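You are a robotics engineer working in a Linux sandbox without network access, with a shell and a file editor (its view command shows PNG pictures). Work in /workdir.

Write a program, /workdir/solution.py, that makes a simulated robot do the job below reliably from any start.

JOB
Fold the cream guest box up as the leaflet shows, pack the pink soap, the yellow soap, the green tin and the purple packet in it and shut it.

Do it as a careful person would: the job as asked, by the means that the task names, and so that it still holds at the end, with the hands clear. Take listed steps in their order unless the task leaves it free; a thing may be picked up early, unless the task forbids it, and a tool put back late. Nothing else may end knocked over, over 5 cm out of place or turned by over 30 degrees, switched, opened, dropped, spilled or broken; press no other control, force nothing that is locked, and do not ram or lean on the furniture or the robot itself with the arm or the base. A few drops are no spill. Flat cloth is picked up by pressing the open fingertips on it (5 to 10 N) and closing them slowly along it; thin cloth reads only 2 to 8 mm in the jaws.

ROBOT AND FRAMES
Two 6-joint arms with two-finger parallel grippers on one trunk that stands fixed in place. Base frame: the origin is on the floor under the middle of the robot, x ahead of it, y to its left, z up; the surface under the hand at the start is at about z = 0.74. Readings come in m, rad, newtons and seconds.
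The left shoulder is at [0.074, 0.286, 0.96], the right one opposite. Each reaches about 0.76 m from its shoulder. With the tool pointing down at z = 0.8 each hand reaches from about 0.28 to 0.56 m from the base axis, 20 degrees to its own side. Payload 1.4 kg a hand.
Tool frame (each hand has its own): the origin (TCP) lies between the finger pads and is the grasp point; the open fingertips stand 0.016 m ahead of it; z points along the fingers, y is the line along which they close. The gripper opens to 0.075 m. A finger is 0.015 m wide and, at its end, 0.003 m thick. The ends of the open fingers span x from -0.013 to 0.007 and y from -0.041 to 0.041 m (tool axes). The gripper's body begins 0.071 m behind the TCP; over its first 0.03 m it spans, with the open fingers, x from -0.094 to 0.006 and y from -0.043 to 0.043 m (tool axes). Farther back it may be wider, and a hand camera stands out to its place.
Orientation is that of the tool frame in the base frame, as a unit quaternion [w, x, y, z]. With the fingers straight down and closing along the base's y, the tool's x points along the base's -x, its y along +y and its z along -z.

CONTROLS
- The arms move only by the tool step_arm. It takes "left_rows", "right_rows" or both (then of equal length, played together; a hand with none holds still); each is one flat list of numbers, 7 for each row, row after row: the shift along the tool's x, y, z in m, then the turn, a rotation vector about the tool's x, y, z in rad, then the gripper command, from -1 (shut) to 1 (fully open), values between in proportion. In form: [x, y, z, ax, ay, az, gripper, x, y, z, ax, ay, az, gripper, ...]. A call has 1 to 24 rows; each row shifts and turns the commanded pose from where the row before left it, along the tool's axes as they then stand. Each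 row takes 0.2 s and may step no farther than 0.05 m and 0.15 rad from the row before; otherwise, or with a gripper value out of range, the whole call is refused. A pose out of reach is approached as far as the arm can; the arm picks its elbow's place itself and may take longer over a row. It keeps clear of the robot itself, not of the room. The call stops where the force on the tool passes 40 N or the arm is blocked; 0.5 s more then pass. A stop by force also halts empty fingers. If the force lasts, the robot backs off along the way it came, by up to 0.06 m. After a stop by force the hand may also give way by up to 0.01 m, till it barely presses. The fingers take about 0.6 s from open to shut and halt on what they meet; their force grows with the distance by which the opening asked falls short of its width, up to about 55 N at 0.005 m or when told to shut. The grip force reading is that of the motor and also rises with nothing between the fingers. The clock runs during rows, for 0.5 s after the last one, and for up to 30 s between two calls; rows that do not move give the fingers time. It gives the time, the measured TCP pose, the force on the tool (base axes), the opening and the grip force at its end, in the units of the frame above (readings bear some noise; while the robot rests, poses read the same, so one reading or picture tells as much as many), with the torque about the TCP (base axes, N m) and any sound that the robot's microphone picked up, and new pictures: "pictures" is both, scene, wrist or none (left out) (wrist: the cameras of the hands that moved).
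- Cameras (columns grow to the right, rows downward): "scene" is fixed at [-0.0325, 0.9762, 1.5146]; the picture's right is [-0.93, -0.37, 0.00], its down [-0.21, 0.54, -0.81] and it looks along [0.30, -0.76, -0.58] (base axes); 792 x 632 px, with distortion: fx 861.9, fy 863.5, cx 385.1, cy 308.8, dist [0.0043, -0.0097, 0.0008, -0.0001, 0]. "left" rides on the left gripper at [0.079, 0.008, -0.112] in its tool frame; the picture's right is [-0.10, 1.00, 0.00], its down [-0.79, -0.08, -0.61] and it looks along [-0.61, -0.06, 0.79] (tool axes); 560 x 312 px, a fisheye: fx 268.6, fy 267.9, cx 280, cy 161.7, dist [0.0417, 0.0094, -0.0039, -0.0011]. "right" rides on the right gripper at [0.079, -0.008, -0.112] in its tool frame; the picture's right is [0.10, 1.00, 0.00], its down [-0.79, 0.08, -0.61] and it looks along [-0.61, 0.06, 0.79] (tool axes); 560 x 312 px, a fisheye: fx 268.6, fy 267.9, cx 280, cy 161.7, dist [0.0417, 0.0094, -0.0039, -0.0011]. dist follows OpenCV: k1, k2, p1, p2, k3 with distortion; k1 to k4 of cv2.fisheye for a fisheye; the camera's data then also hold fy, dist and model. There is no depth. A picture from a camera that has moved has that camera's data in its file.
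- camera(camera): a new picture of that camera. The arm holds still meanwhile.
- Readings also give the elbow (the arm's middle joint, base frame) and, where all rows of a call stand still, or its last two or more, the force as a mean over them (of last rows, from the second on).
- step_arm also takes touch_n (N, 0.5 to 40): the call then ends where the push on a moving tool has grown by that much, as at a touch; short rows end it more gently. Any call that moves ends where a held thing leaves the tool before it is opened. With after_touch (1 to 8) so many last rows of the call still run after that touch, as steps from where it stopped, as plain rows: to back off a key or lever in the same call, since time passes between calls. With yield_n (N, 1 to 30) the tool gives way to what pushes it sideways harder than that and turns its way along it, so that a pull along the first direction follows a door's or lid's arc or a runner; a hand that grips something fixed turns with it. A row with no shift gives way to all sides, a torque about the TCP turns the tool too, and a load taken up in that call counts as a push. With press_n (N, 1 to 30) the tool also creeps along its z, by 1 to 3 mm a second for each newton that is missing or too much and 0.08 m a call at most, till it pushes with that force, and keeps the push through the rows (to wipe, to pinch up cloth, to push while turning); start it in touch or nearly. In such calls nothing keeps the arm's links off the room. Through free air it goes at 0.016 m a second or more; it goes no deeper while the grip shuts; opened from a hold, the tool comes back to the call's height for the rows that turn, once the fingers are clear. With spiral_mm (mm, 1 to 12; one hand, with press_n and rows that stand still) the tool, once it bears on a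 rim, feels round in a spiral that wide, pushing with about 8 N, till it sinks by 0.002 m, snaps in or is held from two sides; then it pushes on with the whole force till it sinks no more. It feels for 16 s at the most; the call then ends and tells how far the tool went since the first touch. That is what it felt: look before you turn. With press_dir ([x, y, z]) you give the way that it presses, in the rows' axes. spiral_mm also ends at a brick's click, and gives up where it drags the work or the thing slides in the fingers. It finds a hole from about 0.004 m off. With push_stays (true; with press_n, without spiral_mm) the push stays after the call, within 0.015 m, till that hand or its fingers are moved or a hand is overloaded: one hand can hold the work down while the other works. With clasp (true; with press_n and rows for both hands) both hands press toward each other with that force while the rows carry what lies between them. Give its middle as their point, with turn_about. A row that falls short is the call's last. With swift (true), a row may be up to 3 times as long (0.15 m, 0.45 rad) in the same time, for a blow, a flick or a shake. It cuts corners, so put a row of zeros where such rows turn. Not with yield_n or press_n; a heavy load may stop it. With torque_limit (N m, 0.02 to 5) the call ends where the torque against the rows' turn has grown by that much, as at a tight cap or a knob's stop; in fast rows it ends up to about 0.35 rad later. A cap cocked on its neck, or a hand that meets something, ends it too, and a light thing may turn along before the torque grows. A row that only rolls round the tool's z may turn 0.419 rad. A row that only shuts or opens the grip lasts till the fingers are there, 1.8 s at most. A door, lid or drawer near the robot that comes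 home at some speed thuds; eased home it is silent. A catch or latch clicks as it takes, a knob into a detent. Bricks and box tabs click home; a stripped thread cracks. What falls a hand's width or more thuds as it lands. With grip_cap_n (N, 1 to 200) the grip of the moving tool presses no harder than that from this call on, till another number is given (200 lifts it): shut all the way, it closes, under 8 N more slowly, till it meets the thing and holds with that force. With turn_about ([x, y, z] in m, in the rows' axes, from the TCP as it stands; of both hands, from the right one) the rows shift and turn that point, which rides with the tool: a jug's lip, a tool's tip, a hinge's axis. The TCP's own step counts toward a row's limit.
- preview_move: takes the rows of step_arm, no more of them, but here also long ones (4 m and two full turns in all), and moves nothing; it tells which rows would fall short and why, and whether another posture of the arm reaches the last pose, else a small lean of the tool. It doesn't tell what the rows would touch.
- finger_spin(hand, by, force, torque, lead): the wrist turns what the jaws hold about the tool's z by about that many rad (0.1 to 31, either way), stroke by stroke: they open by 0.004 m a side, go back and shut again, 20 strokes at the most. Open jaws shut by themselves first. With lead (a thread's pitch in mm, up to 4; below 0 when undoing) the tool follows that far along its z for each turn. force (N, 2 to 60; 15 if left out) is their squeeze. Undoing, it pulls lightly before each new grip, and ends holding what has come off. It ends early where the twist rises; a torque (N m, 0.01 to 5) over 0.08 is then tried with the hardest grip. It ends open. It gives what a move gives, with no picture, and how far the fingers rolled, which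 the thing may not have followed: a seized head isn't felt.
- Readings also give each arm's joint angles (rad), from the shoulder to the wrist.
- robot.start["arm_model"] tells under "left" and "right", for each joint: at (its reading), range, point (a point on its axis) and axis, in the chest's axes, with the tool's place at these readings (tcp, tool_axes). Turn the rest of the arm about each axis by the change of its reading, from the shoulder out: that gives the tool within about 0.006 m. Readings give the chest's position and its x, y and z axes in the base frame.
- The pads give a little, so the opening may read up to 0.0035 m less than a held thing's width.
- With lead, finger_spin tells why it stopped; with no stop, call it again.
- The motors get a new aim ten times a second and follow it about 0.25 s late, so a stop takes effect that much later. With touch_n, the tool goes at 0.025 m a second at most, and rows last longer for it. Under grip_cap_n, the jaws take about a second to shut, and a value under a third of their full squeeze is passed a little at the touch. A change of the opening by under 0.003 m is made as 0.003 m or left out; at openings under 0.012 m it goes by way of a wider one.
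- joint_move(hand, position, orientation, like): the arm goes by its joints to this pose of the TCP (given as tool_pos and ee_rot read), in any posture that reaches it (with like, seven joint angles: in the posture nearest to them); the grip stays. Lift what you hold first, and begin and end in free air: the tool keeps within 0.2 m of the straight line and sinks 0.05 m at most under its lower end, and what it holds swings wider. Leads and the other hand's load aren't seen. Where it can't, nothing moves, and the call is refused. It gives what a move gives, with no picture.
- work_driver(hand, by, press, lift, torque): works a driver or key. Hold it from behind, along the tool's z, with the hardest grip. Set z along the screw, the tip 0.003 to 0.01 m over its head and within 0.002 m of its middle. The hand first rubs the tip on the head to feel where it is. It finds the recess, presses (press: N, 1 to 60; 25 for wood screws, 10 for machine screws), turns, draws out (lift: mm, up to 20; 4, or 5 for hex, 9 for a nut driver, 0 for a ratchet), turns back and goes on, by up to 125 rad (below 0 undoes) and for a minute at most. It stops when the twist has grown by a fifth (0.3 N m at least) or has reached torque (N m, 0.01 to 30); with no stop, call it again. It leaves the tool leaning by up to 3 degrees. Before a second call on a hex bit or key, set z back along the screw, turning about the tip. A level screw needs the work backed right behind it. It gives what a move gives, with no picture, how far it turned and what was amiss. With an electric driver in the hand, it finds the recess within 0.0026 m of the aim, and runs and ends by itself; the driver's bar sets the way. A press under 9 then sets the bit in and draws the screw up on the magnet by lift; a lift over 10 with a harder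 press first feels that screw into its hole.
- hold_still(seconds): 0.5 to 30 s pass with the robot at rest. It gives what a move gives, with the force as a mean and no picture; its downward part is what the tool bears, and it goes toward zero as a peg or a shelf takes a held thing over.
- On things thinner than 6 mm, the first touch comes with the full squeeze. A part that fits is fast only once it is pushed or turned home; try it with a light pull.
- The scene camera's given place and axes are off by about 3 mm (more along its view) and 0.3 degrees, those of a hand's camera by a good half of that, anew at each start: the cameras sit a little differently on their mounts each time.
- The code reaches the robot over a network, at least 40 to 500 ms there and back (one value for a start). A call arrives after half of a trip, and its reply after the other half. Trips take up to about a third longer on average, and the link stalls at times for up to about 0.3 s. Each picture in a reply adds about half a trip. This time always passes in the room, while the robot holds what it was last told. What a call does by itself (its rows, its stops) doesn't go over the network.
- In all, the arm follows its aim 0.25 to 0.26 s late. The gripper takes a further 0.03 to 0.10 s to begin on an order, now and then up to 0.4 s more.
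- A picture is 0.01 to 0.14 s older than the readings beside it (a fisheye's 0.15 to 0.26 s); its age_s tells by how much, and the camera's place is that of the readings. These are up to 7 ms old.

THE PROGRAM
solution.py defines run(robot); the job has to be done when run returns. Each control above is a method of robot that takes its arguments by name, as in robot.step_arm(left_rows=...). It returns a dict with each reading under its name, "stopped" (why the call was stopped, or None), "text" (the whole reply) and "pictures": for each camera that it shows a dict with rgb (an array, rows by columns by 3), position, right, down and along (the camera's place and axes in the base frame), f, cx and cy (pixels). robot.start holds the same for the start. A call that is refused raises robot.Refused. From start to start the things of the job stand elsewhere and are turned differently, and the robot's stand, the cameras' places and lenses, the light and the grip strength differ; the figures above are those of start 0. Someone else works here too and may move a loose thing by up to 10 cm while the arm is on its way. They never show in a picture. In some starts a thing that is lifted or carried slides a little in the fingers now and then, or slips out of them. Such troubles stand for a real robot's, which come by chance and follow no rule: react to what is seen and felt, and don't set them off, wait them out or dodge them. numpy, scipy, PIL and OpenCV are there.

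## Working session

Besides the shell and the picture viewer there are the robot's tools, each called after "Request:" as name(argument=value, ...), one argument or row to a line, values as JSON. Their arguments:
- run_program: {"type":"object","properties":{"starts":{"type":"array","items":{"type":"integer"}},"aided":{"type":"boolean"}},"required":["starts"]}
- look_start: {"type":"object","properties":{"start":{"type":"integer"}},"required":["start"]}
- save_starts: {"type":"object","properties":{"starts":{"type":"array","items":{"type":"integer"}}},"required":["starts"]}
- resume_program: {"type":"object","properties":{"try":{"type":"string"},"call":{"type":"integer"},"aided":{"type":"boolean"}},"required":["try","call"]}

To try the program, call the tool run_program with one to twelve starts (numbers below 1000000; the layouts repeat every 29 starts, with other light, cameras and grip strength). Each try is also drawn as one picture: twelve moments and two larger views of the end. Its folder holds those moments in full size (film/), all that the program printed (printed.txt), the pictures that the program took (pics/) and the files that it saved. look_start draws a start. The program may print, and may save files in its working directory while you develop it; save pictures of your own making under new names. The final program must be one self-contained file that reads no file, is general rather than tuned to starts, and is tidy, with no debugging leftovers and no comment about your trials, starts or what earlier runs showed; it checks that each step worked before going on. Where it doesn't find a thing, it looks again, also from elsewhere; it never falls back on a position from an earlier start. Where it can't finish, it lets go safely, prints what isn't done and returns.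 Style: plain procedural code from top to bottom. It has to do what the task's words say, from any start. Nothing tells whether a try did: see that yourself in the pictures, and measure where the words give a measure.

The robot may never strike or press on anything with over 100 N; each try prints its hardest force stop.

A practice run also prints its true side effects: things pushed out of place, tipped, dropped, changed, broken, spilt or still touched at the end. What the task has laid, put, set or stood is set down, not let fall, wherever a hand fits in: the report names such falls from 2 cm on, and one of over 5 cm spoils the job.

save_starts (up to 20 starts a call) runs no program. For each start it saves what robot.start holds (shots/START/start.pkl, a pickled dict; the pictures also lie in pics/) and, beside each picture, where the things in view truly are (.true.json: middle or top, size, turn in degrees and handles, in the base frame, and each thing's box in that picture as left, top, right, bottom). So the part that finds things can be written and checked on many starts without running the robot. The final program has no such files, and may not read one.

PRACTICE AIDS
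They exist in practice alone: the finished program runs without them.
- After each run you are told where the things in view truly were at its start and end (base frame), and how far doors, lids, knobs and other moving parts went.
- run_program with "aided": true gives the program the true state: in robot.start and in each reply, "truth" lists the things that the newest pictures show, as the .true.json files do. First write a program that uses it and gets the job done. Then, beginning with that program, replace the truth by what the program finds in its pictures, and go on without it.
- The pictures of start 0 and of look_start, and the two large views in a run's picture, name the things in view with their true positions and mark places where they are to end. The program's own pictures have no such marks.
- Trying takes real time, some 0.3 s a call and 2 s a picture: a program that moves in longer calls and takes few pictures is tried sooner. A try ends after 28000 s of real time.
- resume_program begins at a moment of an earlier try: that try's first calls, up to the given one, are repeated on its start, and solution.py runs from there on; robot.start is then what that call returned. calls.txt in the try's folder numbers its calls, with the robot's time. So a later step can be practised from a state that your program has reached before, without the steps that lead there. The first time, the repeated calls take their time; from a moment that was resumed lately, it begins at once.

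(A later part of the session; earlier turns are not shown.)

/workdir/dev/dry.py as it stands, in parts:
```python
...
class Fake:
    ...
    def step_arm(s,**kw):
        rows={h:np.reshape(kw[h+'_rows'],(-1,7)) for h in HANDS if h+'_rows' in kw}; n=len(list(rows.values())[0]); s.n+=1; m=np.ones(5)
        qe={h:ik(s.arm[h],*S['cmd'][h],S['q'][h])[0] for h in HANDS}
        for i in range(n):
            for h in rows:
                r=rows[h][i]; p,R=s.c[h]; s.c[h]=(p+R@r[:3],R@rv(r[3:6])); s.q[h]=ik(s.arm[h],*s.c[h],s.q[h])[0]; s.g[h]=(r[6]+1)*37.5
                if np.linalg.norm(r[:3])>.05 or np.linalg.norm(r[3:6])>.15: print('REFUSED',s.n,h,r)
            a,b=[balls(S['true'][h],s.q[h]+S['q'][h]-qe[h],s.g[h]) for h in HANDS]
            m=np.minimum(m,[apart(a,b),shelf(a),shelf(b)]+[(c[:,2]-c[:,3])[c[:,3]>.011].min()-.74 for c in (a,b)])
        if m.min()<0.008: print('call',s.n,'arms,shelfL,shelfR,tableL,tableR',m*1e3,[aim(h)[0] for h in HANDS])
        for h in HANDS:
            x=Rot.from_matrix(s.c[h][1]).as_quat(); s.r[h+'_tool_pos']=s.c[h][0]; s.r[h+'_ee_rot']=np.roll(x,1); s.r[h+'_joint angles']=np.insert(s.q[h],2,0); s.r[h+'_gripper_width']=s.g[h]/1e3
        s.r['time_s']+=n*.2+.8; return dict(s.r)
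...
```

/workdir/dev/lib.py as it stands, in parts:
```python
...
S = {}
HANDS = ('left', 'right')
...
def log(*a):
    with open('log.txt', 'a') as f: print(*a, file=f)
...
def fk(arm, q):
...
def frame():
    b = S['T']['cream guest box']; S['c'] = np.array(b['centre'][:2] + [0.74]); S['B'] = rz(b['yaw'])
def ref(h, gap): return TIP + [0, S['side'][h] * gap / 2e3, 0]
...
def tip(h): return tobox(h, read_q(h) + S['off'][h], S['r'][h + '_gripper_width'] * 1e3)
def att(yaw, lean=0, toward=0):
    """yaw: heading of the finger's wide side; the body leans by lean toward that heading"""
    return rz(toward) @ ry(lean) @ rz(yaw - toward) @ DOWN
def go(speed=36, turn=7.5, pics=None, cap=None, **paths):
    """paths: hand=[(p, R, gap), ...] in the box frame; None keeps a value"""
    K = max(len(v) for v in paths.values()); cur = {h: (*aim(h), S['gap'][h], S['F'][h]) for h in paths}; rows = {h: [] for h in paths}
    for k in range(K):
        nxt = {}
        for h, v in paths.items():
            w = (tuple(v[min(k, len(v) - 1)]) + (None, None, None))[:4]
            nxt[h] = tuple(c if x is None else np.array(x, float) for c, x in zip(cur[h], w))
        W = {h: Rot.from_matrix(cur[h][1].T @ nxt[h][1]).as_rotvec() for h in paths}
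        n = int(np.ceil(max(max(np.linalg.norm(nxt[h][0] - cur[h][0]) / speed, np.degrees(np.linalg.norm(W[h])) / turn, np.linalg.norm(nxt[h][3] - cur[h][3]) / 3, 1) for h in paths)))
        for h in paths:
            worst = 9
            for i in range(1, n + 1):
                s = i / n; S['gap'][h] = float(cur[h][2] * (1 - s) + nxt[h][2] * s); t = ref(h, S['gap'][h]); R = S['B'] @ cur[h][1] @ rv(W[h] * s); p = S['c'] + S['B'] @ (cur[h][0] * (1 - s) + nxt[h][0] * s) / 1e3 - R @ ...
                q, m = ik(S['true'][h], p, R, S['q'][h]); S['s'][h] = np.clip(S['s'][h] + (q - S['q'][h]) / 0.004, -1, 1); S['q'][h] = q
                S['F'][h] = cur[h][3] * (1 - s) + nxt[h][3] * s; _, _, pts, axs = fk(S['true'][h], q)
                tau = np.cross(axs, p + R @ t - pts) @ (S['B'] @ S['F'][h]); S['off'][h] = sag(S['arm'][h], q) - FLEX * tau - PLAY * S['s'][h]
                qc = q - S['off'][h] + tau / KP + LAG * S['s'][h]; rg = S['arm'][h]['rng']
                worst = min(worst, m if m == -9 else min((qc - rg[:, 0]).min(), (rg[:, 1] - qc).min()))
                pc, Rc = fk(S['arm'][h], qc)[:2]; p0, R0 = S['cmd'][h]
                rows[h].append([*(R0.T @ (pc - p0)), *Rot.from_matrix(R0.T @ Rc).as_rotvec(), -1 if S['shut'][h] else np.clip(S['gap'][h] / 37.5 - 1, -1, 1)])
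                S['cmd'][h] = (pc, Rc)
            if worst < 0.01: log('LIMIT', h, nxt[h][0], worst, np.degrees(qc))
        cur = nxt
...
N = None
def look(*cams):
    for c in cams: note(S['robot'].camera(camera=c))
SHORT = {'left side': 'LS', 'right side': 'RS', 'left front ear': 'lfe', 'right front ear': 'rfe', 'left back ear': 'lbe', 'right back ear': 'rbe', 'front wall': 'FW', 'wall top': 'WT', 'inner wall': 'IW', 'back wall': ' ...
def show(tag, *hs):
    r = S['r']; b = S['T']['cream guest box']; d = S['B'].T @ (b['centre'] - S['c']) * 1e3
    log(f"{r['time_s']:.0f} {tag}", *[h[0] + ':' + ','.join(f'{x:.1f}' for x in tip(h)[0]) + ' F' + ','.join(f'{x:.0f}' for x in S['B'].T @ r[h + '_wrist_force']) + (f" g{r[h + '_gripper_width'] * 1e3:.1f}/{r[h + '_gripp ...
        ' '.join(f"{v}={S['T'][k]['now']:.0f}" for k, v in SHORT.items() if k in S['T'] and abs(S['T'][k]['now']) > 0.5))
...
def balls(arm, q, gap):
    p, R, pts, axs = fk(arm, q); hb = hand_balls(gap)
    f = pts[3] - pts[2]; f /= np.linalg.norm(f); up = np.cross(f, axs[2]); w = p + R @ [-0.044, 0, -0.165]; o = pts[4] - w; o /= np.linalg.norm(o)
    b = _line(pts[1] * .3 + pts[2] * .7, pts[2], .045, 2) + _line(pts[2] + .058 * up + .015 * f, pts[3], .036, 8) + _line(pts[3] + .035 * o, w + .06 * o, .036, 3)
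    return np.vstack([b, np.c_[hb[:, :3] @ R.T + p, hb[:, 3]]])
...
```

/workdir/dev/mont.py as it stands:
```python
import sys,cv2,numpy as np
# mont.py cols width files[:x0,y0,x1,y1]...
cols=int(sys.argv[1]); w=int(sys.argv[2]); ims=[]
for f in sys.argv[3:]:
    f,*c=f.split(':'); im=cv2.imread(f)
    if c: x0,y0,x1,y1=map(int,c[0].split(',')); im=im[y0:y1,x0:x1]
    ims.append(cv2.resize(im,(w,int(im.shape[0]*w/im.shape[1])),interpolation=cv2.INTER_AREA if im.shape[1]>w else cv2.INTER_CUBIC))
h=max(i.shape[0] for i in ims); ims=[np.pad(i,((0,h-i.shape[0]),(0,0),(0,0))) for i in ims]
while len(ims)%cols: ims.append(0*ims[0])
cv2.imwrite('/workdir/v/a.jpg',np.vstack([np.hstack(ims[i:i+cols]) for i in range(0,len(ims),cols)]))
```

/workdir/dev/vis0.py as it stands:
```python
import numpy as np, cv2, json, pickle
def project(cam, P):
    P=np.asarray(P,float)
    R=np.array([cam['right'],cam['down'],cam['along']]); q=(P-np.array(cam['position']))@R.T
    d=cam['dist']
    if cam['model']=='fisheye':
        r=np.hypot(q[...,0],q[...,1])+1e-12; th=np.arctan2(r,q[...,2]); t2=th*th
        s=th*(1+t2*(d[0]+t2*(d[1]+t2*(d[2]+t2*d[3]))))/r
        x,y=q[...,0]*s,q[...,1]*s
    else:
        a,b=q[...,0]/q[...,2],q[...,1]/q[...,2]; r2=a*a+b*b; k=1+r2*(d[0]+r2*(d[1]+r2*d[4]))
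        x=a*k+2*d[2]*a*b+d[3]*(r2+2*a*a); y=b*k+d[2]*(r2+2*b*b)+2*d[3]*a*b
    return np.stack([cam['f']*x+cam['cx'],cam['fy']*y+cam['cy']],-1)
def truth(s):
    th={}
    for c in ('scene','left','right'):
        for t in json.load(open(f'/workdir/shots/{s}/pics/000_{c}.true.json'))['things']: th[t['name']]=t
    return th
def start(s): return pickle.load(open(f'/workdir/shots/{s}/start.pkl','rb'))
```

```bash
cd /workdir && cat > dev/e3.py <<'E'
def det(tag):
    p,R=tip('left'); g=S['r']['left_gripper_width']*1e3; u=R[:,1]*np.sign(R[0,1]); o=p-u*g if S['inner'] else p
    a=np.radians(S['T']['left side']['now']); b=S['T']['cream guest box']; d=S['B'].T @ (b['centre'] - S['c']) * 1e3
    v=np.array([-(o[0]-d[0]+86.5),o[2]-1.35])
    log(f"{S['r']['time_s']:.1f} {tag} LS={np.degrees(a):.1f} tool={np.degrees(np.arcsin(-u[2])):.1f} in=({p[0]:.1f},{p[2]:.1f}) out=({o[0]:.1f},{o[2]:.1f}) rad={v@[np.cos(a),np.sin(a)]:.1f} tan={v@[-np.sin(a),np.cos(a)]:.1f} g={g:.1f}/{S['r']['left_gripper_force']:.0f} F",(S['B'].T@S['r']['left_wrist_force']).round())
def pinch(cap,press,top,y=10,lean=4.5,turn=3,xin=-68,wait=3):
    frame()
    go(left=[([xin,y,12],att(-90,lean,180),xin+132)])
    go(left=[([xin,y,2.7],),(N,N,N,[0,0,-press])],speed=4); det(f'--- {cap} {press} {lean} down')
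    S['shut']['left']=True; xin-=5
    go(left=[([xin,y,2.7],N,xin+126)]+[(N,)]*3,cap=cap); det('shut')
    d=xin+86.5; w=[]
    for a in np.linspace(0,top,4)[1:]:
        e=np.array([d+39.5*np.cos(np.radians(a)),39.5*np.sin(np.radians(a))-2.7])
        w.append((N,att(-90,np.degrees(np.arctan2(e[1],e[0])),0),np.linalg.norm(e),[0,0,-press]))
    go(left=w,turn=turn); det(f'a {a}')
    for i in range(wait):
        if S['T']['left side']['now']<a/2: break
        go(left=[(N,)]*5); det('wait')
    S['shut']['left']=False
    go(left=[(N,N,xin+139),(N,),(N,),(N,N,N,[0,0,0]),([xin,y,20],att(-90,lean,180))]); show('off')
def two(f,lean,y=10):
    frame(); 
    go(left=[([-132,y,12],att(-90,lean,180),60)])
    go(left=[([-132,y,0],),(N,N,N,[0,0,-2]),([-126,y,0],N,N,[2,0,-2]),(N,N,N,[f+2,0,-2])],speed=3); det(f'--- two {f} {lean}')
    go(left=[([-126,y,0],N,N,[f,0,0]),([-126,y,4],N,N,[f,0,.5]),([-125,y,8],N,N,[f,0,1])],speed=2); det('up')
    go(left=[(N,)]*10); det('hold')
    go(left=[(N,N,N,[0,0,0]),([-135,y,12],)]); show('off')
def main(robot):
    go(left=[([-100,10,80],att(-90,3,180),75)])
    S['side']['left']=np.sign(att(-90)[0,1]); S['inner']=True
    for cap,press in ((3,8),(6,12),(12,20)): pinch(cap,press,9)
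    S['side']['left']*=-1; S['inner']=False
    go(left=[([-132,20,30],att(-90,20,180))]); go(right=[([45,-45,80],att(0,35,-90),0)])
    go(right=[([45,-45,15],),([45,-45,3],),(N,N,N,[0,0,-22])])
    for f,lean in ((3,10),(6,10),(3,25),(6,25)):
        two(f,lean,y=20)
    go(right=[(N,N,N,[0,0,0]),([45,-45,60],),([45,-145,80],)])
    S['side']['left']*=-1; S['inner']=True
    pinch(8,14,36,turn=7,wait=1)
    look('left','scene')
E
cat dev/lib.py dev/e3.py > solution.py; for n in 26; do python3 dev/dry.py $n | grep -v '^q'; done
```

```text
call 16 arms,shelfL,shelfR,tableL,tableR [146.4 115.5 211.1   3.7 326.2] [array([-73.,  10.,  20.]), array([-172.1, -293.7,  272.5])]
call 40 arms,shelfL,shelfR,tableL,tableR [ 52.7 104.4 228.9  57.3 -62.8] [array([-135.,   20.,   12.]), array([  45., -145.,   80.])]
calls 45 time 92
```

Request:
run_program(
  starts=[26],
  aided=true,
)

```text
start 26: the program ran to its end; ended at 106 s after 56 calls; force stops 0; side effects: none; picture: runs/017_start26/film.png
truly, at the start (base frame, m): cream guest box middle [0.461, 0.06, 0.741], turned 4.0 degrees; pink soap middle [0.365, -0.309, 0.756], turned 40.0 degrees; cream guest box inside top [0.46, 0.061, 0.743], turned 4.0 degrees; yellow soap middle [0.429, -0.255, 0.756], turned 40.0 degrees; green tin middle [0.316, -0.251, 0.755], turned 40.0 degrees; purple packet middle [0.38, -0.197, 0.756], turned 40.0 degrees; cream guest box left side middle [0.355, 0.053, 0.741], turned to 0.0 degrees (shut 90.0, open 0.0); cream guest box left front ear middle [0.361, -0.035, 0.741], turned to -0.0 degrees (shut 90.0, open 0.0); cream guest box left back ear middle [0.349, 0.138, 0.741], turned to 0.0 degrees (shut 90.0, open 0.0); cherry wood tray middle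 [0.372, -0.253, 0.746], turned 40.0 degrees; cream guest box left lid wing middle [0.353, 0.223, 0.741], turned to 0.0 degrees (shut 90.0, open 0.0); cream guest box front wall middle [0.466, -0.026, 0.741], turned to -0.0 degrees (shut 90.0, open 0.0); cream guest box back wall middle [0.455, 0.146, 0.741], turned to -0.0 degrees (shut 90.0, open 0.0); cream guest box wall top middle [0.468, -0.049, 0.741], turned to -0.0 degrees (shut 90.0, open 0.0); cream guest box inner wall middle [0.469, -0.072, 0.741], turned to 0.0 degrees (shut 90.0, open 0.0); cream guest box lid middle [0.45, 0.227, 0.741], turned to 0.0 degrees (shut 90.0, open 0.0)
truly, at the end (base frame, m): cream guest box middle [0.451, 0.061, 0.742], turned 2.0 degrees; pink soap middle [0.365, -0.309, 0.756], turned 40.0 degrees; cream guest box inside top [0.451, 0.063, 0.743], turned 2.0 degrees; yellow soap middle [0.429, -0.255, 0.756], turned 40.0 degrees; green tin middle [0.316, -0.251, 0.755], turned 40.0 degrees; purple packet middle [0.38, -0.197, 0.756], turned 40.0 degrees; cream guest box left side middle [0.345, 0.058, 0.742], turned to 0.0 degrees (shut 90.0, open 0.0); cream guest box left back ear middle [0.343, 0.144, 0.742], turned to 0.0 degrees (shut 90.0, open 0.0); cream guest box left front ear middle [0.348, -0.029, 0.742], turned to 0.1 degrees (shut 90.0, open 0.0); cream guest box inner wall middle [0.455, -0.07, 0.742], turned to -0.0 degrees (shut 90.0, open 0.0); cream guest box wall top middle [0.454, -0.048, 0.742], turned to -0.0 degrees (shut 90.0, open 0.0); cream guest box front wall middle [0.454, -0.025, 0.742], turned to 0.0 degrees (shut 90.0, open 0.0); cream guest box right front ear middle [0.56, -0.023, 0.742], turned to 0.0 degrees (shut 90.0, open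 0.0); cream guest box back wall middle [0.448, 0.148, 0.742], turned to -0.0 degrees (shut 90.0, open 0.0); cream guest box left lid wing middle [0.349, 0.228, 0.742], turned to 0.0 degrees (shut 90.0, open 0.0); cream guest box right side middle [0.557, 0.065, 0.742], turned to 0.0 degrees (shut 90.0, open 0.0)
truly, parts that move: cream guest box left side turns from 90 (shut) to 0 (open) degrees: 0 at the start, 0 to 9.7 on the way, 0 at the end; cream guest box left front ear turns from 90 (shut) to 0 (open) degrees: -0 at the start, -0 to 0.1 on the way, 0.1 at the end; cream guest box left back ear turns from 90 (shut) to 0 (open) degrees: 0 at the start, 0 to 0 on the way, 0 at the end; cream guest box left lid wing turns from 90 (shut) to 0 (open) degrees: 0 at the start, 0 to 0 on the way, 0 at the end; cream guest box front wall turns from 90 (shut) to 0 (open) degrees: -0 at the start, -0 to -0 on the way, 0 at the end; cream guest box back wall turns from 90 (shut) to 0 (open) degrees: -0 at the start, -0 to -0 on the way, -0 at the end; cream guest box wall top turns from 90 (shut) to 0 (open) degrees: -0 at the start, -0 to -0 on the way, -0 at the end; cream guest box inner wall turns from 90 (shut) to 0 (open) degrees: 0 at the start, 0 to 0 on the way, -0 at the end
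```

```bash
cd /workdir && tail -n 50 runs/017*/log.txt
```

```text
6.1 --- 3 8 4.5 down LS=0.0 tool=-3.8 in=(-70.5,3.4) out=(-133.9,-0.8) rad=47.4 tan=-2.1 g=63.6/0 F [-0.  2. 11.]
7.6 shut LS=0.3 tool=-3.0 in=(-80.7,1.6) out=(-127.2,-0.9) rad=38.7 tan=-2.4 g=46.6/6 F [-3.  2. 10.]
9.1 a 9.0 LS=8.8 tool=4.5 in=(-81.3,2.2) out=(-127.3,5.9) rad=39.0 tan=-1.5 g=46.2/4 F [-0.  0.  6.]
10.7 wait LS=8.8 tool=4.5 in=(-81.2,2.2) out=(-127.2,5.9) rad=38.9 tan=-1.4 g=46.2/4 F [-1.  1.  6.]
12.4 wait LS=8.8 tool=4.5 in=(-81.2,2.2) out=(-127.2,5.9) rad=38.9 tan=-1.4 g=46.2/4 F [-1. -0.  6.]
14.1 wait LS=8.8 tool=4.5 in=(-81.2,2.2) out=(-127.2,5.9) rad=38.9 tan=-1.4 g=46.2/4 F [-1.  1.  6.]
16 off 
19.8 --- 6 12 4.5 down LS=0.0 tool=-3.8 in=(-67.5,3.4) out=(-132.2,-0.9) rad=45.7 tan=-2.3 g=64.8/0 F [ 3. -2. 14.]
21.2 shut LS=0.1 tool=-3.0 in=(-77.3,2.1) out=(-127.9,-0.6) rad=39.4 tan=-2.0 g=50.7/8 F [-1. -0. 15.]
22.7 a 9.0 LS=9.7 tool=4.3 in=(-77.1,2.1) out=(-127.2,5.9) rad=38.9 tan=-2.0 g=50.3/6 F [-2.  0.  9.]
24.3 wait LS=9.7 tool=4.3 in=(-77.0,2.1) out=(-127.1,5.9) rad=38.8 tan=-2.0 g=50.3/6 F [-2.  1. 10.]
26.0 wait LS=9.7 tool=4.3 in=(-77.0,2.1) out=(-127.1,5.9) rad=38.8 tan=-2.0 g=50.3/6 F [-2. -0. 11.]
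27.7 wait LS=9.7 tool=4.3 in=(-77.0,2.1) out=(-127.1,5.9) rad=38.8 tan=-2.0 g=50.3/6 F [-1. -0. 10.]
30 off 
34.3 --- 12 20 4.5 down LS=0.0 tool=-3.2 in=(-68.9,2.4) out=(-133.6,-1.3) rad=47.1 tan=-2.6 g=64.8/0 F [ 5. -1. 22.]
35.7 shut LS=-0.0 tool=-2.9 in=(-75.5,2.5) out=(-129.8,-0.2) rad=39.3 tan=-1.5 g=54.4/8 F [ 1.  0. 20.]
37.7 a 9.0 LS=9.4 tool=4.0 in=(-74.7,2.4) out=(-128.5,6.1) rad=39.3 tan=-1.7 g=54.0/15 F [-1.  1. 19.]
39.4 wait LS=9.4 tool=4.0 in=(-74.7,2.4) out=(-128.5,6.1) rad=39.3 tan=-1.7 g=54.0/15 F [-1. -0. 19.]
41.0 wait LS=9.4 tool=4.0 in=(-74.7,2.4) out=(-128.5,6.1) rad=39.3 tan=-1.7 g=54.0/15 F [-1. -0. 19.]
42.7 wait LS=9.4 tool=4.0 in=(-74.9,2.4) out=(-128.3,6.1) rad=39.1 tan=-1.7 g=53.6/15 F [-2. -1. 18.]
46 off box [-4  0  2] 4.0 0 
56.7 --- two 3 10 LS=0.1 tool=-9.9 in=(-124.0,0.1) out=(-124.0,0.1) rad=38.5 tan=-1.3 g=59.2/2 F [-0. -3. -1.]
58.5 up LS=1.3 tool=-12.5 in=(-109.9,14.1) out=(-109.9,14.1) rad=24.7 tan=12.2 g=58.8/0 F [ 2. -1. -2.]
61.2 hold LS=1.3 tool=-12.4 in=(-110.0,13.9) out=(-110.0,13.9) rad=24.7 tan=12.0 g=58.8/0 F [-0. -1. -0.]
62 off LS=1
65.8 --- two 6 10 LS=2.7 tool=-10.0 in=(-123.1,0.4) out=(-123.1,0.4) rad=37.6 tan=-2.7 g=59.2/2 F [-6.  2.  0.]
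67.7 up LS=-0.0 tool=-14.9 in=(-97.3,22.2) out=(-97.3,22.2) rad=11.9 tan=20.8 g=58.8/0 F [-0. -0.  1.]
70.3 hold LS=-0.0 tool=-14.9 in=(-97.4,22.0) out=(-97.4,22.0) rad=12.0 tan=20.6 g=58.8/0 F [ 1. -1. -0.]
72 off box [1 2 1] 2.0 0 
75.3 --- two 3 25 LS=-0.0 tool=-25.0 in=(-124.7,0.3) out=(-124.7,0.3) rad=38.2 tan=-1.1 g=58.8/1 F [-4.  2. -0.]
77.2 up LS=-0.0 tool=-27.5 in=(-112.2,16.3) out=(-112.2,16.3) rad=25.7 tan=15.0 g=58.8/0 F [ 1.  1. -1.]
79.8 hold LS=-0.0 tool=-27.5 in=(-112.0,15.8) out=(-112.0,15.8) rad=25.5 tan=14.5 g=58.8/0 F [-1. -0.  0.]
81 off 
84.4 --- two 6 25 LS=-0.0 tool=-28.7 in=(-110.9,6.5) out=(-110.9,6.5) rad=24.4 tan=5.2 g=58.8/0 F [-1. -1.  1.]
86.3 up LS=-0.0 tool=-30.1 in=(-100.7,23.5) out=(-100.7,23.5) rad=14.2 tan=22.2 g=58.8/0 F [-1. -0.  0.]
88.9 hold LS=-0.0 tool=-30.1 in=(-100.7,23.4) out=(-100.7,23.4) rad=14.2 tan=22.1 g=58.8/0 F [-0.  1. -0.]
90 off 
97.9 --- 8 14 4.5 down LS=-0.0 tool=-3.7 in=(-68.9,3.5) out=(-133.1,-0.6) rad=46.6 tan=-2.0 g=64.4/0 F [ 3. -2. 18.]
99.3 shut LS=0.0 tool=-3.0 in=(-78.3,2.3) out=(-128.2,-0.3) rad=38.7 tan=-1.6 g=50.0/14 F [ 1. -2. 16.]
102.0 a 36.0 LS=0.0 tool=25.1 in=(-88.5,4.5) out=(-106.6,13.0) rad=13.1 tan=11.7 g=20.0/0 F [ 6. -4. 11.]
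105 off box [-5  0  2] 2.0 0 
```

```bash
cd /workdir && python3 - <<'E'
s=open('dev/e3.py').read()
s=s[:s.index('def pinch')]+'''
def pinch(cap,press,angles,y=10,lean=4.5,xin=-66):
    frame()
    go(left=[([xin,y,12],att(-90,lean,180),xin+130)])
    go(left=[([xin,y,2.7],),(N,N,N,[0,0,-8])],speed=4); det(f'--- {cap} {press} {lean} down')
    S['shut']['left']=True; xin-=4
    go(left=[([xin,y,2.7],N,xin+126)]+[(N,)]*2,cap=3); det('shut')
    xin=tip('left')[0][0]
    go(left=[([xin,y,2.7],N,S['r']['left_gripper_width']*1e3,[0,0,-press])]); det('press')
    go(left=[(N,)]*3,cap=cap); det('cap')
    d=S['r']['left_gripper_width']*1e3-39
    for a in angles:
        e=np.array([d+39.5*np.cos(np.radians(a)),39.5*np.sin(np.radians(a))-2.7])
        go(left=[(N,att(-90,np.degrees(np.arctan2(e[1],e[0])),0),np.linalg.norm(e),[0,0,-press])],turn=1.5); det(f'a {a}')
        if S['T']['left side']['now']<a/2: break
    S['shut']['left']=False
    go(left=[(N,N,xin+139),(N,),(N,),(N,N,N,[0,0,0]),([xin,y,20],att(-90,lean,180))]); show('off')
    return S['T']['left side']['now']>3
def main(robot):
    go(left=[([-100,10,80],att(-90,3,180),75)])
    S['side']['left']=np.sign(att(-90)[0,1]); S['inner']=True
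    for cap,press in ((4,20),(18,28),(10,25)):
        if pinch(cap,press,[6,9,11,13,15,17,19,21,24,27,30,34,38]): break
    look('left','scene')
'''
open('dev/e3.py','w').write(s)
E
cat dev/lib.py dev/e3.py > solution.py; for n in 26; do python3 dev/dry.py $n | grep -v '^q'; done
```

```text
LIMIT left [-117.6   10.     2.7] -9 [ 30.9 111.7  13.2 133.4  59.5 -81.5]
call 8 arms,shelfL,shelfR,tableL,tableR [188.3 137.2 211.1   1.1 326.2] [array([-192.3,   60.5,   26.7]), array([-172.1, -293.7,  272.5])]
call 9 arms,shelfL,shelfR,tableL,tableR [273.1 110.  211.1 -27.5 326.2] [array([-192.3,   60.5,   26.7]), array([-172.1, -293.7,  272.5])]
LIMIT left [-192.3   60.5   26.7] -0.8715146543610943 [ 31.1 115.7  -1.6 137.9  59.3 -87.2]
LIMIT left [-192.3   60.5   26.7] -0.8715146543610943 [ 31.1 115.7  -1.6 137.9  59.3 -87.2]
LIMIT left [-192.3   60.5   26.7] -0.8715146543610943 [ 31.1 115.7  -1.6 137.9  59.3 -87.2]
LIMIT left [-192.3   60.5   26.7] -1.016593160090251 [ 31.1 111.8  -1.7 146.2  57.5 -82. ]
LIMIT left [-117.6   10.    20. ] -1.3606803648916268 [ 48.4 124.9 -76.  128.2  95.2 -37.6]
REFUSED 10 left [-0.   0.  -0.  -0.1 -0.   0.2 -0.4]
call 10 arms,shelfL,shelfR,tableL,tableR [148.4 101.1 211.1 -53.9 326.2] [array([-117.6,   10. ,   20. ]), array([-172.1, -293.7,  272.5])]
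LIMIT left [-66.  10.  12.] -1.3011446520415306 [ 44.6 123.2 -69.5 123.1  94.9 -41.5]
LIMIT left [-66.   10.    2.7] -1.2630711922590223 [ 44.7 125.6 -70.4 121.9  94.9 -41.4]
LIMIT left [-66.   10.    2.7] -1.25715855451747 [ 44.7 127.9 -69.4 121.9  91.8 -41.3]
LIMIT left [-70.   10.    2.7] -1.245144645298659 [ 44.7 127.7 -69.3 122.   91.9 -41.3]
LIMIT left [-70.   10.    2.7] -1.245144645298659 [ 44.7 127.7 -69.3 122.   91.9 -41.3]
LIMIT left [-70.   10.    2.7] -1.245144645298659 [ 44.7 127.7 -69.3 122.   91.9 -41.3]
LIMIT left [-112.2   10.     2.7] -1.2657868741939895 [ 46.7 133.9 -70.5 123.4  88.2 -38.8]
LIMIT left [-112.2   10.     2.7] -1.2657886757817842 [ 46.7 133.9 -70.5 123.4  88.2 -38.8]
LIMIT left [-112.2   10.     2.7] -1.2657886757817842 [ 46.7 133.9 -70.5 123.4  88.2 -38.8]
LIMIT left [-112.2   10.     2.7] -1.2657886757817842 [ 46.7 133.9 -70.5 123.4  88.2 -38.8]
LIMIT left [-112.2   10.     2.7] -9 [ 30.6 112.1  17.6 129.7  60.5 -81.1]
call 17 arms,shelfL,shelfR,tableL,tableR [187.9 139.5 211.1   1.2 326.2] [array([-191. ,   62.7,   27.2]), array([-172.1, -293.7,  272.5])]
call 18 arms,shelfL,shelfR,tableL,tableR [274.7 110.9 211.1 -27.3 326.2] [array([-191. ,   62.7,   27.2]), array([-172.1, -293.7,  272.5])]
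LIMIT left [-191.    62.7   27.2] -0.5349896781763908 [ 30.9 100.9  29.9 118.7  60.2 -89.4]
LIMIT left [-191.    62.7   27.2] -0.5349896781763908 [ 30.9 100.9  29.9 118.7  60.2 -89.4]
LIMIT left [-191.    62.7   27.2] -0.5349896781763908 [ 30.9 100.9  29.9 118.7  60.2 -89.4]
LIMIT left [-191.    62.7   27.2] -0.7380850166830129 [ 30.8  95.5  30.1 130.3  57.8 -82.2]
LIMIT left [-112.2   10.    20. ] -0.5530826563706344 [ 48.1  38.  102.   36.9  95.2 -37.9]
REFUSED 19 left [-0.   0.  -0.  -0.1 -0.   0.2 -0.3]
call 19 arms,shelfL,shelfR,tableL,tableR [144.8 102.  211.1 -65.2 326.2] [array([-112.2,   10. ,   20. ]), array([-172.1, -293.7,  272.5])]
LIMIT left [-116.    10.     2.7] -9 [ 30.7 111.5  16.5 130.2  60.  -81.2]
call 26 arms,shelfL,shelfR,tableL,tableR [188.9 139.4 211.1   1.7 326.2] [array([-191.2,   60.4,   25.6]), array([-172.1, -293.7,  272.5])]
call 27 arms,shelfL,shelfR,tableL,tableR [273.3 111.3 211.1 -27.  326.2] [array([-191.2,   60.4,   25.6]), array([-172.1, -293.7,  272.5])]
LIMIT left [-191.2   60.4   25.6] -0.5550555851073036 [ 31.  101.   28.7 119.8  59.7 -88.3]
LIMIT left [-191.2   60.4   25.6] -0.5550555851073036 [ 31.  101.   28.7 119.8  59.7 -88.3]
LIMIT left [-191.2   60.4   25.6] -0.5550555851073036 [ 31.  101.   28.7 119.8  59.7 -88.3]
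LIMIT left [-191.2   60.4   25.6] -0.7358108205609495 [ 31.   96.2  28.9 130.2  57.5 -81.8]
LIMIT left [-116.   10.   20.] -0.5428572492098278 [ 48.3  37.8 102.4  36.7  95.2 -37.7]
REFUSED 28 left [-0.   0.  -0.  -0.1 -0.   0.2 -0.4]
call 28 arms,shelfL,shelfR,tableL,tableR [144.6 102.9 211.1 -61.6 326.2] [array([-116.,   10.,   20.]), array([-172.1, -293.7,  272.5])]
calls 28 time 84
```

Request:
run_program(
  starts=[26],
  aided=true,
)

```text
start 26: the program ran to its end; ended at 44 s after 29 calls; force stops 0; side effects: none; picture: runs/018_start26/film.png
truly, at the start (base frame, m): cream guest box middle [0.461, 0.06, 0.741], turned 4.0 degrees; pink soap middle [0.365, -0.309, 0.756], turned 40.0 degrees; cream guest box inside top [0.46, 0.061, 0.743], turned 4.0 degrees; yellow soap middle [0.429, -0.255, 0.756], turned 40.0 degrees; green tin middle [0.316, -0.251, 0.755], turned 40.0 degrees; purple packet middle [0.38, -0.197, 0.756], turned 40.0 degrees; cream guest box left side middle [0.355, 0.053, 0.741], turned to 0.0 degrees (shut 90.0, open 0.0); cream guest box left front ear middle [0.361, -0.035, 0.741], turned to -0.0 degrees (shut 90.0, open 0.0); cream guest box left back ear middle [0.349, 0.138, 0.741], turned to 0.0 degrees (shut 90.0, open 0.0); cherry wood tray middle [0.372, -0.253, 0.746], turned 40.0 degrees; cream guest box left lid wing middle [0.353, 0.223, 0.741], turned to 0.0 degrees (shut 90.0, open 0.0); cream guest box front wall middle [0.466, -0.026, 0.741], turned to -0.0 degrees (shut 90.0, open 0.0); cream guest box back wall middle [0.455, 0.146, 0.741], turned to -0.0 degrees (shut 90.0, open 0.0); cream guest box wall top middle [0.468, -0.049, 0.741], turned to -0.0 degrees (shut 90.0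, open 0.0); cream guest box inner wall middle [0.469, -0.072, 0.741], turned to 0.0 degrees (shut 90.0, open 0.0); cream guest box lid middle [0.45, 0.227, 0.741], turned to 0.0 degrees (shut 90.0, open 0.0)
truly, at the end (base frame, m): cream guest box middle [0.468, 0.061, 0.742], turned 6.0 degrees; pink soap middle [0.365, -0.309, 0.756], turned 40.0 degrees; cream guest box inside top [0.468, 0.063, 0.743], turned 6.0 degrees; yellow soap middle [0.429, -0.255, 0.756], turned 40.0 degrees; green tin middle [0.316, -0.251, 0.755], turned 40.0 degrees; purple packet middle [0.38, -0.197, 0.756], turned 40.0 degrees; cream guest box left side middle [0.363, 0.05, 0.743], turned to 4.3 degrees (shut 90.0, open 0.0); cream guest box left back ear middle [0.355, 0.136, 0.743], turned to 0.3 degrees (shut 90.0, open 0.0); cream guest box left front ear middle [0.372, -0.036, 0.743], turned to 0.0 degrees (shut 90.0, open 0.0); cream guest box back wall middle [0.46, 0.147, 0.742], turned to 0.0 degrees (shut 90.0, open 0.0); cream guest box front wall middle [0.477, -0.025, 0.742], turned to 0.0 degrees (shut 90.0, open 0.0); cream guest box left lid wing middle [0.355, 0.22, 0.742], turned to 0.1 degrees (shut 90.0, open 0.0); cream guest box wall top middle [0.479, -0.047, 0.742], turned to -0.0 degrees (shut 90.0, open 0.0); cream guest box inner wall middle [0.482, -0.07, 0.742], turned to -0.0 degrees (shut 90.0, open 0.0); cream guest box lid middle [0.452, 0.228, 0.742], turned to -0.0 degrees (shut 90.0, open 0.0); cream guest box right side middle [0.574, 0.072, 0.742], turned to 0.1 degrees (shut 90.0, open 0.0)
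truly, parts that move: cream guest box left side turns from 90 (shut) to 0 (open) degrees: 0 at the start, 0 to 20.6 on the way, 4.3 at the end; cream guest box left front ear turns from 90 (shut) to 0 (open) degrees: -0 at the start, -0 to -0 on the way, 0 at the end; cream guest box left back ear turns from 90 (shut) to 0 (open) degrees: 0 at the start, 0 to 0.3 on the way, 0.3 at the end; cream guest box left lid wing turns from 90 (shut) to 0 (open) degrees: 0 at the start, 0 to 0.1 on the way, 0.1 at the end; cream guest box front wall turns from 90 (shut) to 0 (open) degrees: -0 at the start, -0 to 0.1 on the way, 0 at the end; cream guest box back wall turns from 90 (shut) to 0 (open) degrees: -0 at the start, -0 to -0 on the way, 0 at the end; cream guest box wall top turns from 90 (shut) to 0 (open) degrees: -0 at the start, -0 to -0 on the way, -0 at the end; cream guest box inner wall turns from 90 (shut) to 0 (open) degrees: 0 at the start, 0 to 0 on the way, -0 at the end
```

```bash
cd /workdir && tail -n 50 runs/018*/log.txt
```

```text
6.0 --- 4 20 4.5 down LS=0.0 tool=-4.1 in=(-68.3,3.7) out=(-131.7,-0.9) rad=45.2 tan=-2.2 g=63.6/0 F [ 2. -1. 12.]
7.3 shut LS=0.0 tool=-3.2 in=(-77.6,1.7) out=(-127.2,-1.0) rad=38.7 tan=-2.4 g=49.6/1 F [-0.  1.  7.]
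9.3 press LS=0.3 tool=-3.6 in=(-85.0,2.3) out=(-126.3,-0.3) rad=38.8 tan=-1.9 g=41.4/11 F [ 2. -1. 20.]
10.7 cap LS=0.6 tool=-3.8 in=(-90.0,2.3) out=(-125.4,-0.0) rad=39.9 tan=-1.8 g=35.5/9 F [ 2. -1. 18.]
12.3 a 6 LS=8.3 tool=4.3 in=(-89.3,2.6) out=(-124.4,5.2) rad=39.0 tan=-1.8 g=35.2/8 F [-1.  0. 21.]
13.6 a 9 LS=11.6 tool=7.7 in=(-89.1,2.8) out=(-124.0,7.5) rad=38.9 tan=-1.7 g=35.2/8 F [-3. -1. 18.]
14.7 a 11 LS=13.8 tool=10.2 in=(-89.3,2.9) out=(-124.0,9.1) rad=39.2 tan=-1.6 g=35.2/8 F [-2. -0. 19.]
15.8 a 13 LS=15.0 tool=12.7 in=(-89.5,3.1) out=(-123.8,10.8) rad=39.4 tan=-0.8 g=35.2/8 F [-1. -1. 19.]
17.3 a 15 LS=0.0 tool=14.0 in=(-93.9,3.4) out=(-107.6,6.8) rad=19.1 tan=5.5 g=14.1/0 F [ 5. -4. 17.]
21 off box [3 1 2] 5.0 0 
24.0 --- 18 28 4.5 down LS=0.0 tool=-4.1 in=(-65.4,3.9) out=(-129.2,-0.7) rad=42.7 tan=-2.0 g=64.0/0 F [-1.  1.  9.]
25.3 shut LS=-0.0 tool=-3.3 in=(-78.2,1.8) out=(-126.9,-1.0) rad=39.4 tan=-2.4 g=48.8/3 F [-2. -1. 10.]
27.4 press LS=0.0 tool=-3.1 in=(-84.1,1.1) out=(-128.5,-1.3) rad=41.0 tan=-2.6 g=44.4/22 F [ 1. -0. 27.]
28.6 cap LS=0.0 tool=-3.1 in=(-83.9,1.1) out=(-128.3,-1.3) rad=40.8 tan=-2.6 g=44.4/22 F [ 1. -2. 28.]
30.3 a 6 LS=7.3 tool=2.9 in=(-83.6,1.6) out=(-127.5,3.8) rad=40.0 tan=-2.6 g=44.0/20 F [-0.  0. 27.]
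31.3 a 9 LS=10.1 tool=5.4 in=(-83.7,1.7) out=(-127.5,5.8) rad=40.2 tan=-2.6 g=44.0/19 F [-1. -1. 26.]
32.5 a 11 LS=12.1 tool=7.2 in=(-83.8,2.0) out=(-127.5,7.5) rad=40.4 tan=-2.3 g=44.0/18 F [-1. -2. 26.]
33.6 a 13 LS=14.0 tool=9.0 in=(-84.1,1.9) out=(-127.3,8.8) rad=40.4 tan=-2.4 g=43.7/18 F [-1. -0. 25.]
34.6 a 15 LS=16.6 tool=11.2 in=(-84.3,2.2) out=(-127.2,10.7) rad=40.7 tan=-2.4 g=43.7/17 F [ 1. -2. 25.]
35.7 a 17 LS=18.1 tool=12.5 in=(-83.6,2.6) out=(-126.2,12.0) rad=40.1 tan=-1.9 g=43.7/16 F [ 1. -2. 23.]
36.7 a 19 LS=20.6 tool=14.7 in=(-83.1,3.2) out=(-125.0,14.2) rad=39.6 tan=-1.2 g=43.3/15 F [-1. -1. 25.]
38.5 a 21 LS=20.1 tool=17.5 in=(-89.3,3.3) out=(-125.0,14.6) rad=39.8 tan=-0.4 g=37.4/7 F [-1. -1. 24.]
39.9 a 24 LS=2.8 tool=19.9 in=(-94.5,3.6) out=(-112.3,10.1) rad=23.1 tan=7.6 g=18.9/0 F [ 2. -1. 22.]
44 off box [4 0 2] 6.0 0 LS=4
```

```bash
cd /workdir
python3 - <<'E'
s=open('dev/dry.py').read()
s=s.replace("x=Rot.from_matrix(s.c[h][1]).as_quat(); s.r[h+'_tool_pos']=s.c[h][0];","pp,RR=fk(s.arm[h],S['q'][h]-S['off'][h])[:2]; x=Rot.from_matrix(RR).as_quat(); s.r[h+'_tool_pos']=pp;")
s=s.replace("a,b=[balls(S['true'][h],s.q[h]+S['q'][h]-qe[h],s.g[h]) for h in HANDS]","a,b=[balls(S['true'][h],S['plan'][h].pop(0) if h in rows else S['q'][h],s.g[h]) for h in HANDS]")
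open('dev/dry.py','w').write(s)
s=open('dev/lib.py').read()
s=s.replace("rows = {h: [] for h in paths}","rows = {h: [] for h in paths}; S['plan'] = {h: [] for h in paths}").replace("; S['q'][h] = q\n","; S['q'][h] = q; S['plan'][h].append(q)\n")
s+='''def cs(a): return np.array([np.cos(np.radians(a)), np.sin(np.radians(a))])
def ang(n): return S['T'][n]['now']
'''
open('dev/lib.py','w').write(s)
E
cat > dev/e3.py <<'E'
def side(sg,press=28,y=0):
    out=0 if sg>0 else 180; yaw=-90; L=39; h='left'; frame()
    S['side'][h]=-sg*np.sign(att(yaw)[0,1])
    P=lambda d,z=2.7:[sg*(86.5-d),y,z]
    go(left=[(P(27,60),att(yaw,4.5,out),73)]); go(left=[(P(27,12),)])
    go(left=[(P(27),),(N,N,N,[0,0,-8]),(P(26),N,65),(N,),(N,N,N,[0,0,-press])],speed=4); show('pinched',h)
    w=[]
    for a,d in ((0,23),(4,21.5),(9,20),(14,18.5),(19,17),(24,16),(29,15),(34,14),(39,13)):
        e=np.array([d,-2.7])+L*cs(a)
        w.append((P(d),att(yaw,-np.degrees(np.arctan2(e[1],e[0])),out),np.linalg.norm(e)))
    go(left=w); show('lifted',h)
    go(left=[(N,N,73),(N,),(N,N,N,[0,0,0]),(P(25,8),),(N,att(yaw,2,out))]); show('free',h)
    frame()
    go(left=[(P(25),),(N,N,N,[0,0,-22])],speed=4)
    w=[]
    for a,lean in ((20,0),(30,7),(40,14),(50,20),(60,24),(70,25),(80,25),(90,25),(100,25),(108,25),(108,25),(108,25)):
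        e=np.array([25,-1.35])+39.5*cs(a); w.append((N,att(yaw,-lean,out),e@cs(lean)+1))
    go(left=w[:5]); show('half',h)
    go(left=w[5:]); show('up',h); look('scene')
    go(left=[(N,N,50),(N,),(N,att(yaw,-10,out),N,[0,0,0]),(P(25,60),)]); show('done',h)
def main(robot):
    side(-1); side(1)
    look('left','scene')
E
cat dev/lib.py dev/e3.py > solution.py; for n in 0 6; do python3 dev/dry.py $n | grep -v '^q'; done
```

```text
calls 18 time 49
LIMIT left [59.5  0.  60. ] -9 [ 24.2  79.3  15.3  93.4  85.1 -58.5]
LIMIT left [59.5  0.  12. ] -0.016724408748941544 [ 24.3  85.8  12.8  88.9  85.1 -58.4]
calls 18 time 48
```

Request:
run_program(
  starts=[0],
  aided=true,
)

```text
start 0: the program ran to its end; ended at 55 s after 22 calls; force stops 0; side effects: none; picture: runs/019_start0/film.png
truly, at the start (base frame, m): cream guest box middle [0.377, 0.099, 0.741], turned -10.0 degrees; pink soap middle [0.31, -0.202, 0.756], turned -114.0 degrees; cream guest box inside top [0.377, 0.101, 0.743], turned -10.0 degrees; yellow soap middle [0.277, -0.279, 0.756], turned -114.0 degrees; green tin middle [0.38, -0.232, 0.755], turned -114.0 degrees; purple packet middle [0.346, -0.309, 0.756], turned -114.0 degrees; cream guest box left front ear middle [0.257, 0.032, 0.741], turned to -0.0 degrees (shut 90.0, open 0.0); cream guest box left side middle [0.272, 0.118, 0.741], turned to 0.0 degrees (shut 90.0, open 0.0); cream guest box front wall middle [0.362, 0.014, 0.741], turned to -0.0 degrees (shut 90.0, open 0.0); cream guest box wall top middle [0.358, -0.008, 0.741], turned to -0.0 degrees (shut 90.0, open 0.0); cream guest box inner wall middle [0.354, -0.03, 0.741], turned to 0.0 degrees (shut 90.0, open 0.0); cherry wood tray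 middle [0.328, -0.256, 0.746], turned -114.0 degrees; cream guest box left back ear middle [0.287, 0.202, 0.741], turned to 0.0 degrees (shut 90.0, open 0.0); cream guest box back wall middle [0.392, 0.184, 0.741], turned to -0.0 degrees (shut 90.0, open 0.0); cream guest box right front ear middle [0.466, -0.005, 0.741], turned to -0.0 degrees (shut 90.0, open 0.0); cream guest box right side middle [0.481, 0.081, 0.741], turned to 0.0 degrees (shut 90.0, open 0.0)
truly, at the end (base frame, m): cream guest box middle [0.375, 0.098, 0.742], turned -10.0 degrees; pink soap middle [0.31, -0.202, 0.756], turned -114.0 degrees; cream guest box inside top [0.375, 0.1, 0.743], turned -10.0 degrees; yellow soap middle [0.277, -0.279, 0.756], turned -114.0 degrees; green tin middle [0.38, -0.232, 0.755], turned -114.0 degrees; purple packet middle [0.346, -0.309, 0.756], turned -114.0 degrees; cream guest box right side middle [0.479, 0.079, 0.742], turned to 1.0 degrees (shut 90.0, open 0.0); cream guest box right back ear middle [0.494, 0.164, 0.742], turned to 0.1 degrees (shut 90.0, open 0.0); cream guest box right front ear middle [0.464, -0.007, 0.742], turned to 0.1 degrees (shut 90.0, open 0.0); cream guest box front wall middle [0.36, 0.013, 0.742], turned to 0.0 degrees (shut 90.0, open 0.0); cream guest box back wall middle [0.39, 0.183, 0.742], turned to -0.0 degrees (shut 90.0, open 0.0); cream guest box wall top middle [0.356, -0.009, 0.742], turned to -0.0 degrees (shut 90.0, open 0.0); cream guest box inner wall middle [0.352, -0.031, 0.742], turned to -0.0 degrees (shut 90.0, open 0.0); cream guest box right lid wing middle [0.5, 0.248, 0.742], turned to 0.0 degrees (shut 90.0, open 0.0); cream guest box lid middle [0.404, 0.263, 0.742], turned to -0.0 degrees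 (shut 90.0, open 0.0); cream guest box left side middle [0.27, 0.117, 0.743], turned to 5.6 degrees (shut 90.0, open 0.0)
truly, parts that move: cream guest box left front ear turns from 90 (shut) to 0 (open) degrees: -0 at the start, -0 to 0.2 on the way, 0.2 at the end; cream guest box left side turns from 90 (shut) to 0 (open) degrees: 0 at the start, 0 to 5.6 on the way, 5.6 at the end; cream guest box front wall turns from 90 (shut) to 0 (open) degrees: -0 at the start, -0 to 0.1 on the way, 0 at the end; cream guest box wall top turns from 90 (shut) to 0 (open) degrees: -0 at the start, -0 to -0 on the way, -0 at the end; cream guest box inner wall turns from 90 (shut) to 0 (open) degrees: 0 at the start, 0 to 0 on the way, -0 at the end; cream guest box left back ear turns from 90 (shut) to 0 (open) degrees: 0 at the start, 0 to 0.1 on the way, 0.1 at the end; cream guest box back wall turns from 90 (shut) to 0 (open) degrees: -0 at the start, -0 to -0 on the way, -0 at the end; cream guest box right front ear turns from 90 (shut) to 0 (open) degrees: -0 at the start, -0 to 0.1 on the way, 0.1 at the end
```

```bash
cd /workdir && tail -n 50 runs/019*/log.txt; python3 dev/mont.py 3 500 $(for f in $(ls runs/019*/pics/*scene.png | tail -3); do echo $f:150,150,550,520; done)
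```

```text
9 pinched l:-72.3,2.9,0.5 F-0,-0,30 g64.8/0 
12 lifted l:-73.2,1.2,6.0 F2,-2,21 g49.3/0 
16 free l:-59.2,-1.2,10.1 F3,-0,-0 g73.3/0 
21 half l:-67.5,0.9,5.5 F1,-1,19 g54.2/0 LS=6
23 up l:-72.3,0.4,6.0 F2,-2,15 g27.0/0 box [-6 -1  1] -11.0 0 LS=6
27 done l:-60.6,-1.5,63.3 F2,-1,-1 g50.2/0 box [-5  0  2] -10.0 0 LS=6
35 pinched l:64.9,-1.5,5.8 F-3,-1,24 g64.4/0 LS=6
37 lifted l:68.4,-0.3,1.3 F-3,-0,30 g49.3/0 LS=6
42 free l:61.8,-0.9,11.8 F-6,2,-0 g73.3/0 LS=6
47 half l:66.0,-4.3,5.8 F-1,-0,22 g54.4/0 LS=6 RS=1
49 up l:69.0,-5.0,6.2 F-2,1,23 g27.0/0 box [ 3 -1  1] -10.0 0 LS=6 RS=1
53 done l:64.5,-0.6,65.4 F5,-2,-0 g50.2/0 box [ 3 -1  2] -10.0 0 LS=6 RS=1
```

View /workdir/v/a.jpg

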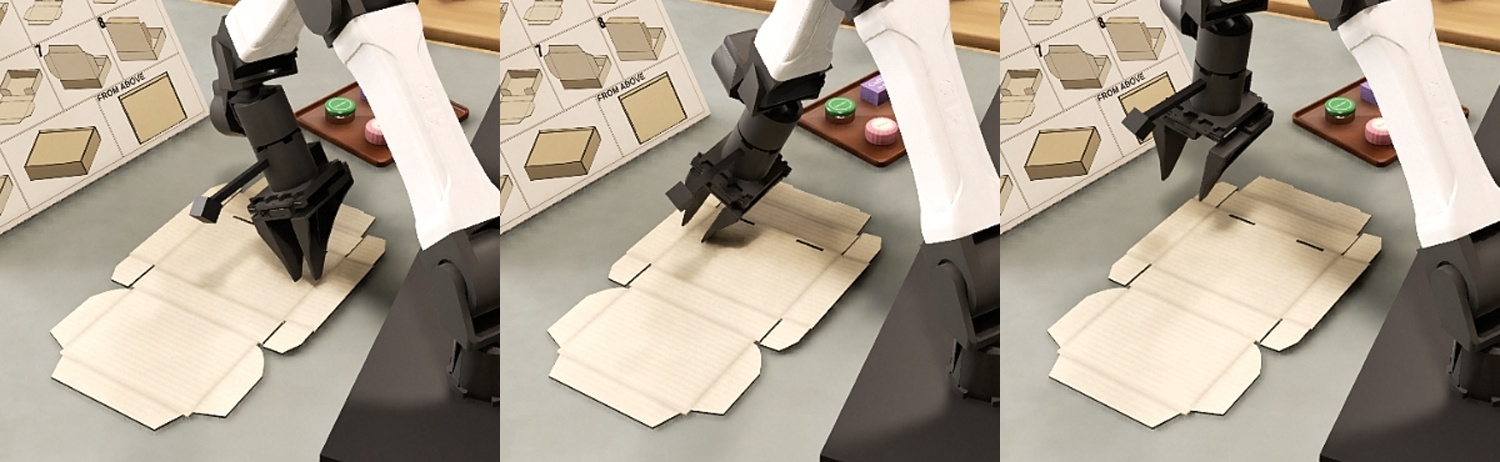

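```bash
cd /workdir && cat >> dev/lib.py <<'E'
def det(tag, h='left'):
    r = S['r']; p, R = tip(h); g = r[h + '_gripper_width'] * 1e3; o = p - R[:, 1] * S['side'][h] * g; F = S['B'].T @ r[h + '_wrist_force']
    M = S['B'].T @ r[h + '_ft_torque'] - np.cross(R @ ref(h, g), F); b = S['T']['cream guest box']; d = S['B'].T @ (b['centre'] - S['c']) * 1e3
    f = lambda v, n=1: ','.join(f'{x:.{n}f}' for x in v)
    log(f"{r['time_s']:.0f} {tag} ref={f(p)} oth={f(o)} g={g:.1f}/{r[h + '_gripper_force']:.0f} F={f(F, 0)} M={f(M)} box={f(d[:2], 0)}", ' '.join(f"{v}={S['T'][k]['now']:.1f}" for k, v in SHORT.items() if k in S['T'] and abs(S['T'][k]['now']) > 0.5))
E
cat > dev/e3.py <<'E'
def main(robot):
    h='left'; S['side'][h]=np.sign(att(-90)[0,1])
    for p,R in (([-60,0,2.7],att(-90,8,0)),([60,0,2.7],att(-90,8,0)),([-140,0,0],att(-90,8,0)),([-60,0,2.7],att(-90,25,0))):
        p=np.array(p)
        go(left=[(p+[0,0,30],R,60)]); go(left=[(p+[0,0,8],)]); det(f'-- {p}')
        go(left=[(p,)],speed=3)
        for f in (3,10,20,28,10):
            go(left=[(N,N,N,[0,0,-f])]); det(f'f{f}')
        go(left=[(N,N,N,[0,0,0]),(p+[0,0,20],)])
    pickle.dump((S['arm'],S['trace']),open('trace.pkl','wb'))
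E
cat dev/lib.py dev/e3.py > solution.py; for n in 0; do python3 dev/dry.py $n | grep -v '^q'; done
```

```text
call 19 arms,shelfL,shelfR,tableL,tableR [232.8  -7.5 184.   78.2 297.8] [array([-140.,   -0.,   30.]), array([  -4. , -408.5,  241.2])]
call 20 arms,shelfL,shelfR,tableL,tableR [257.9  -7.5 184.   62.2 297.8] [array([-140.,    0.,    8.]), array([  -4. , -408.5,  241.2])]
call 21 arms,shelfL,shelfR,tableL,tableR [258.3  -7.5 184.   54.2 297.8] [array([-140.,    0.,    0.]), array([  -4. , -408.5,  241.2])]
call 22 arms,shelfL,shelfR,tableL,tableR [259.2  -7.5 184.   54.2 297.8] [array([-140.,    0.,    0.]), array([  -4. , -408.5,  241.2])]
call 23 arms,shelfL,shelfR,tableL,tableR [259.2  -7.5 184.   54.2 297.8] [array([-140.,    0.,    0.]), array([  -4. , -408.5,  241.2])]
call 24 arms,shelfL,shelfR,tableL,tableR [259.2  -7.5 184.   54.2 297.8] [array([-140.,    0.,    0.]), array([  -4. , -408.5,  241.2])]
call 25 arms,shelfL,shelfR,tableL,tableR [259.2  -7.5 184.   54.2 297.8] [array([-140.,    0.,    0.]), array([  -4. , -408.5,  241.2])]
call 26 arms,shelfL,shelfR,tableL,tableR [259.2  -7.5 184.   54.2 297.8] [array([-140.,    0.,    0.]), array([  -4. , -408.5,  241.2])]
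call 27 arms,shelfL,shelfR,tableL,tableR [256.1  -7.5 184.   54.2 297.8] [array([-140.,    0.,   20.]), array([  -4. , -408.5,  241.2])]
calls 36 time 55
```

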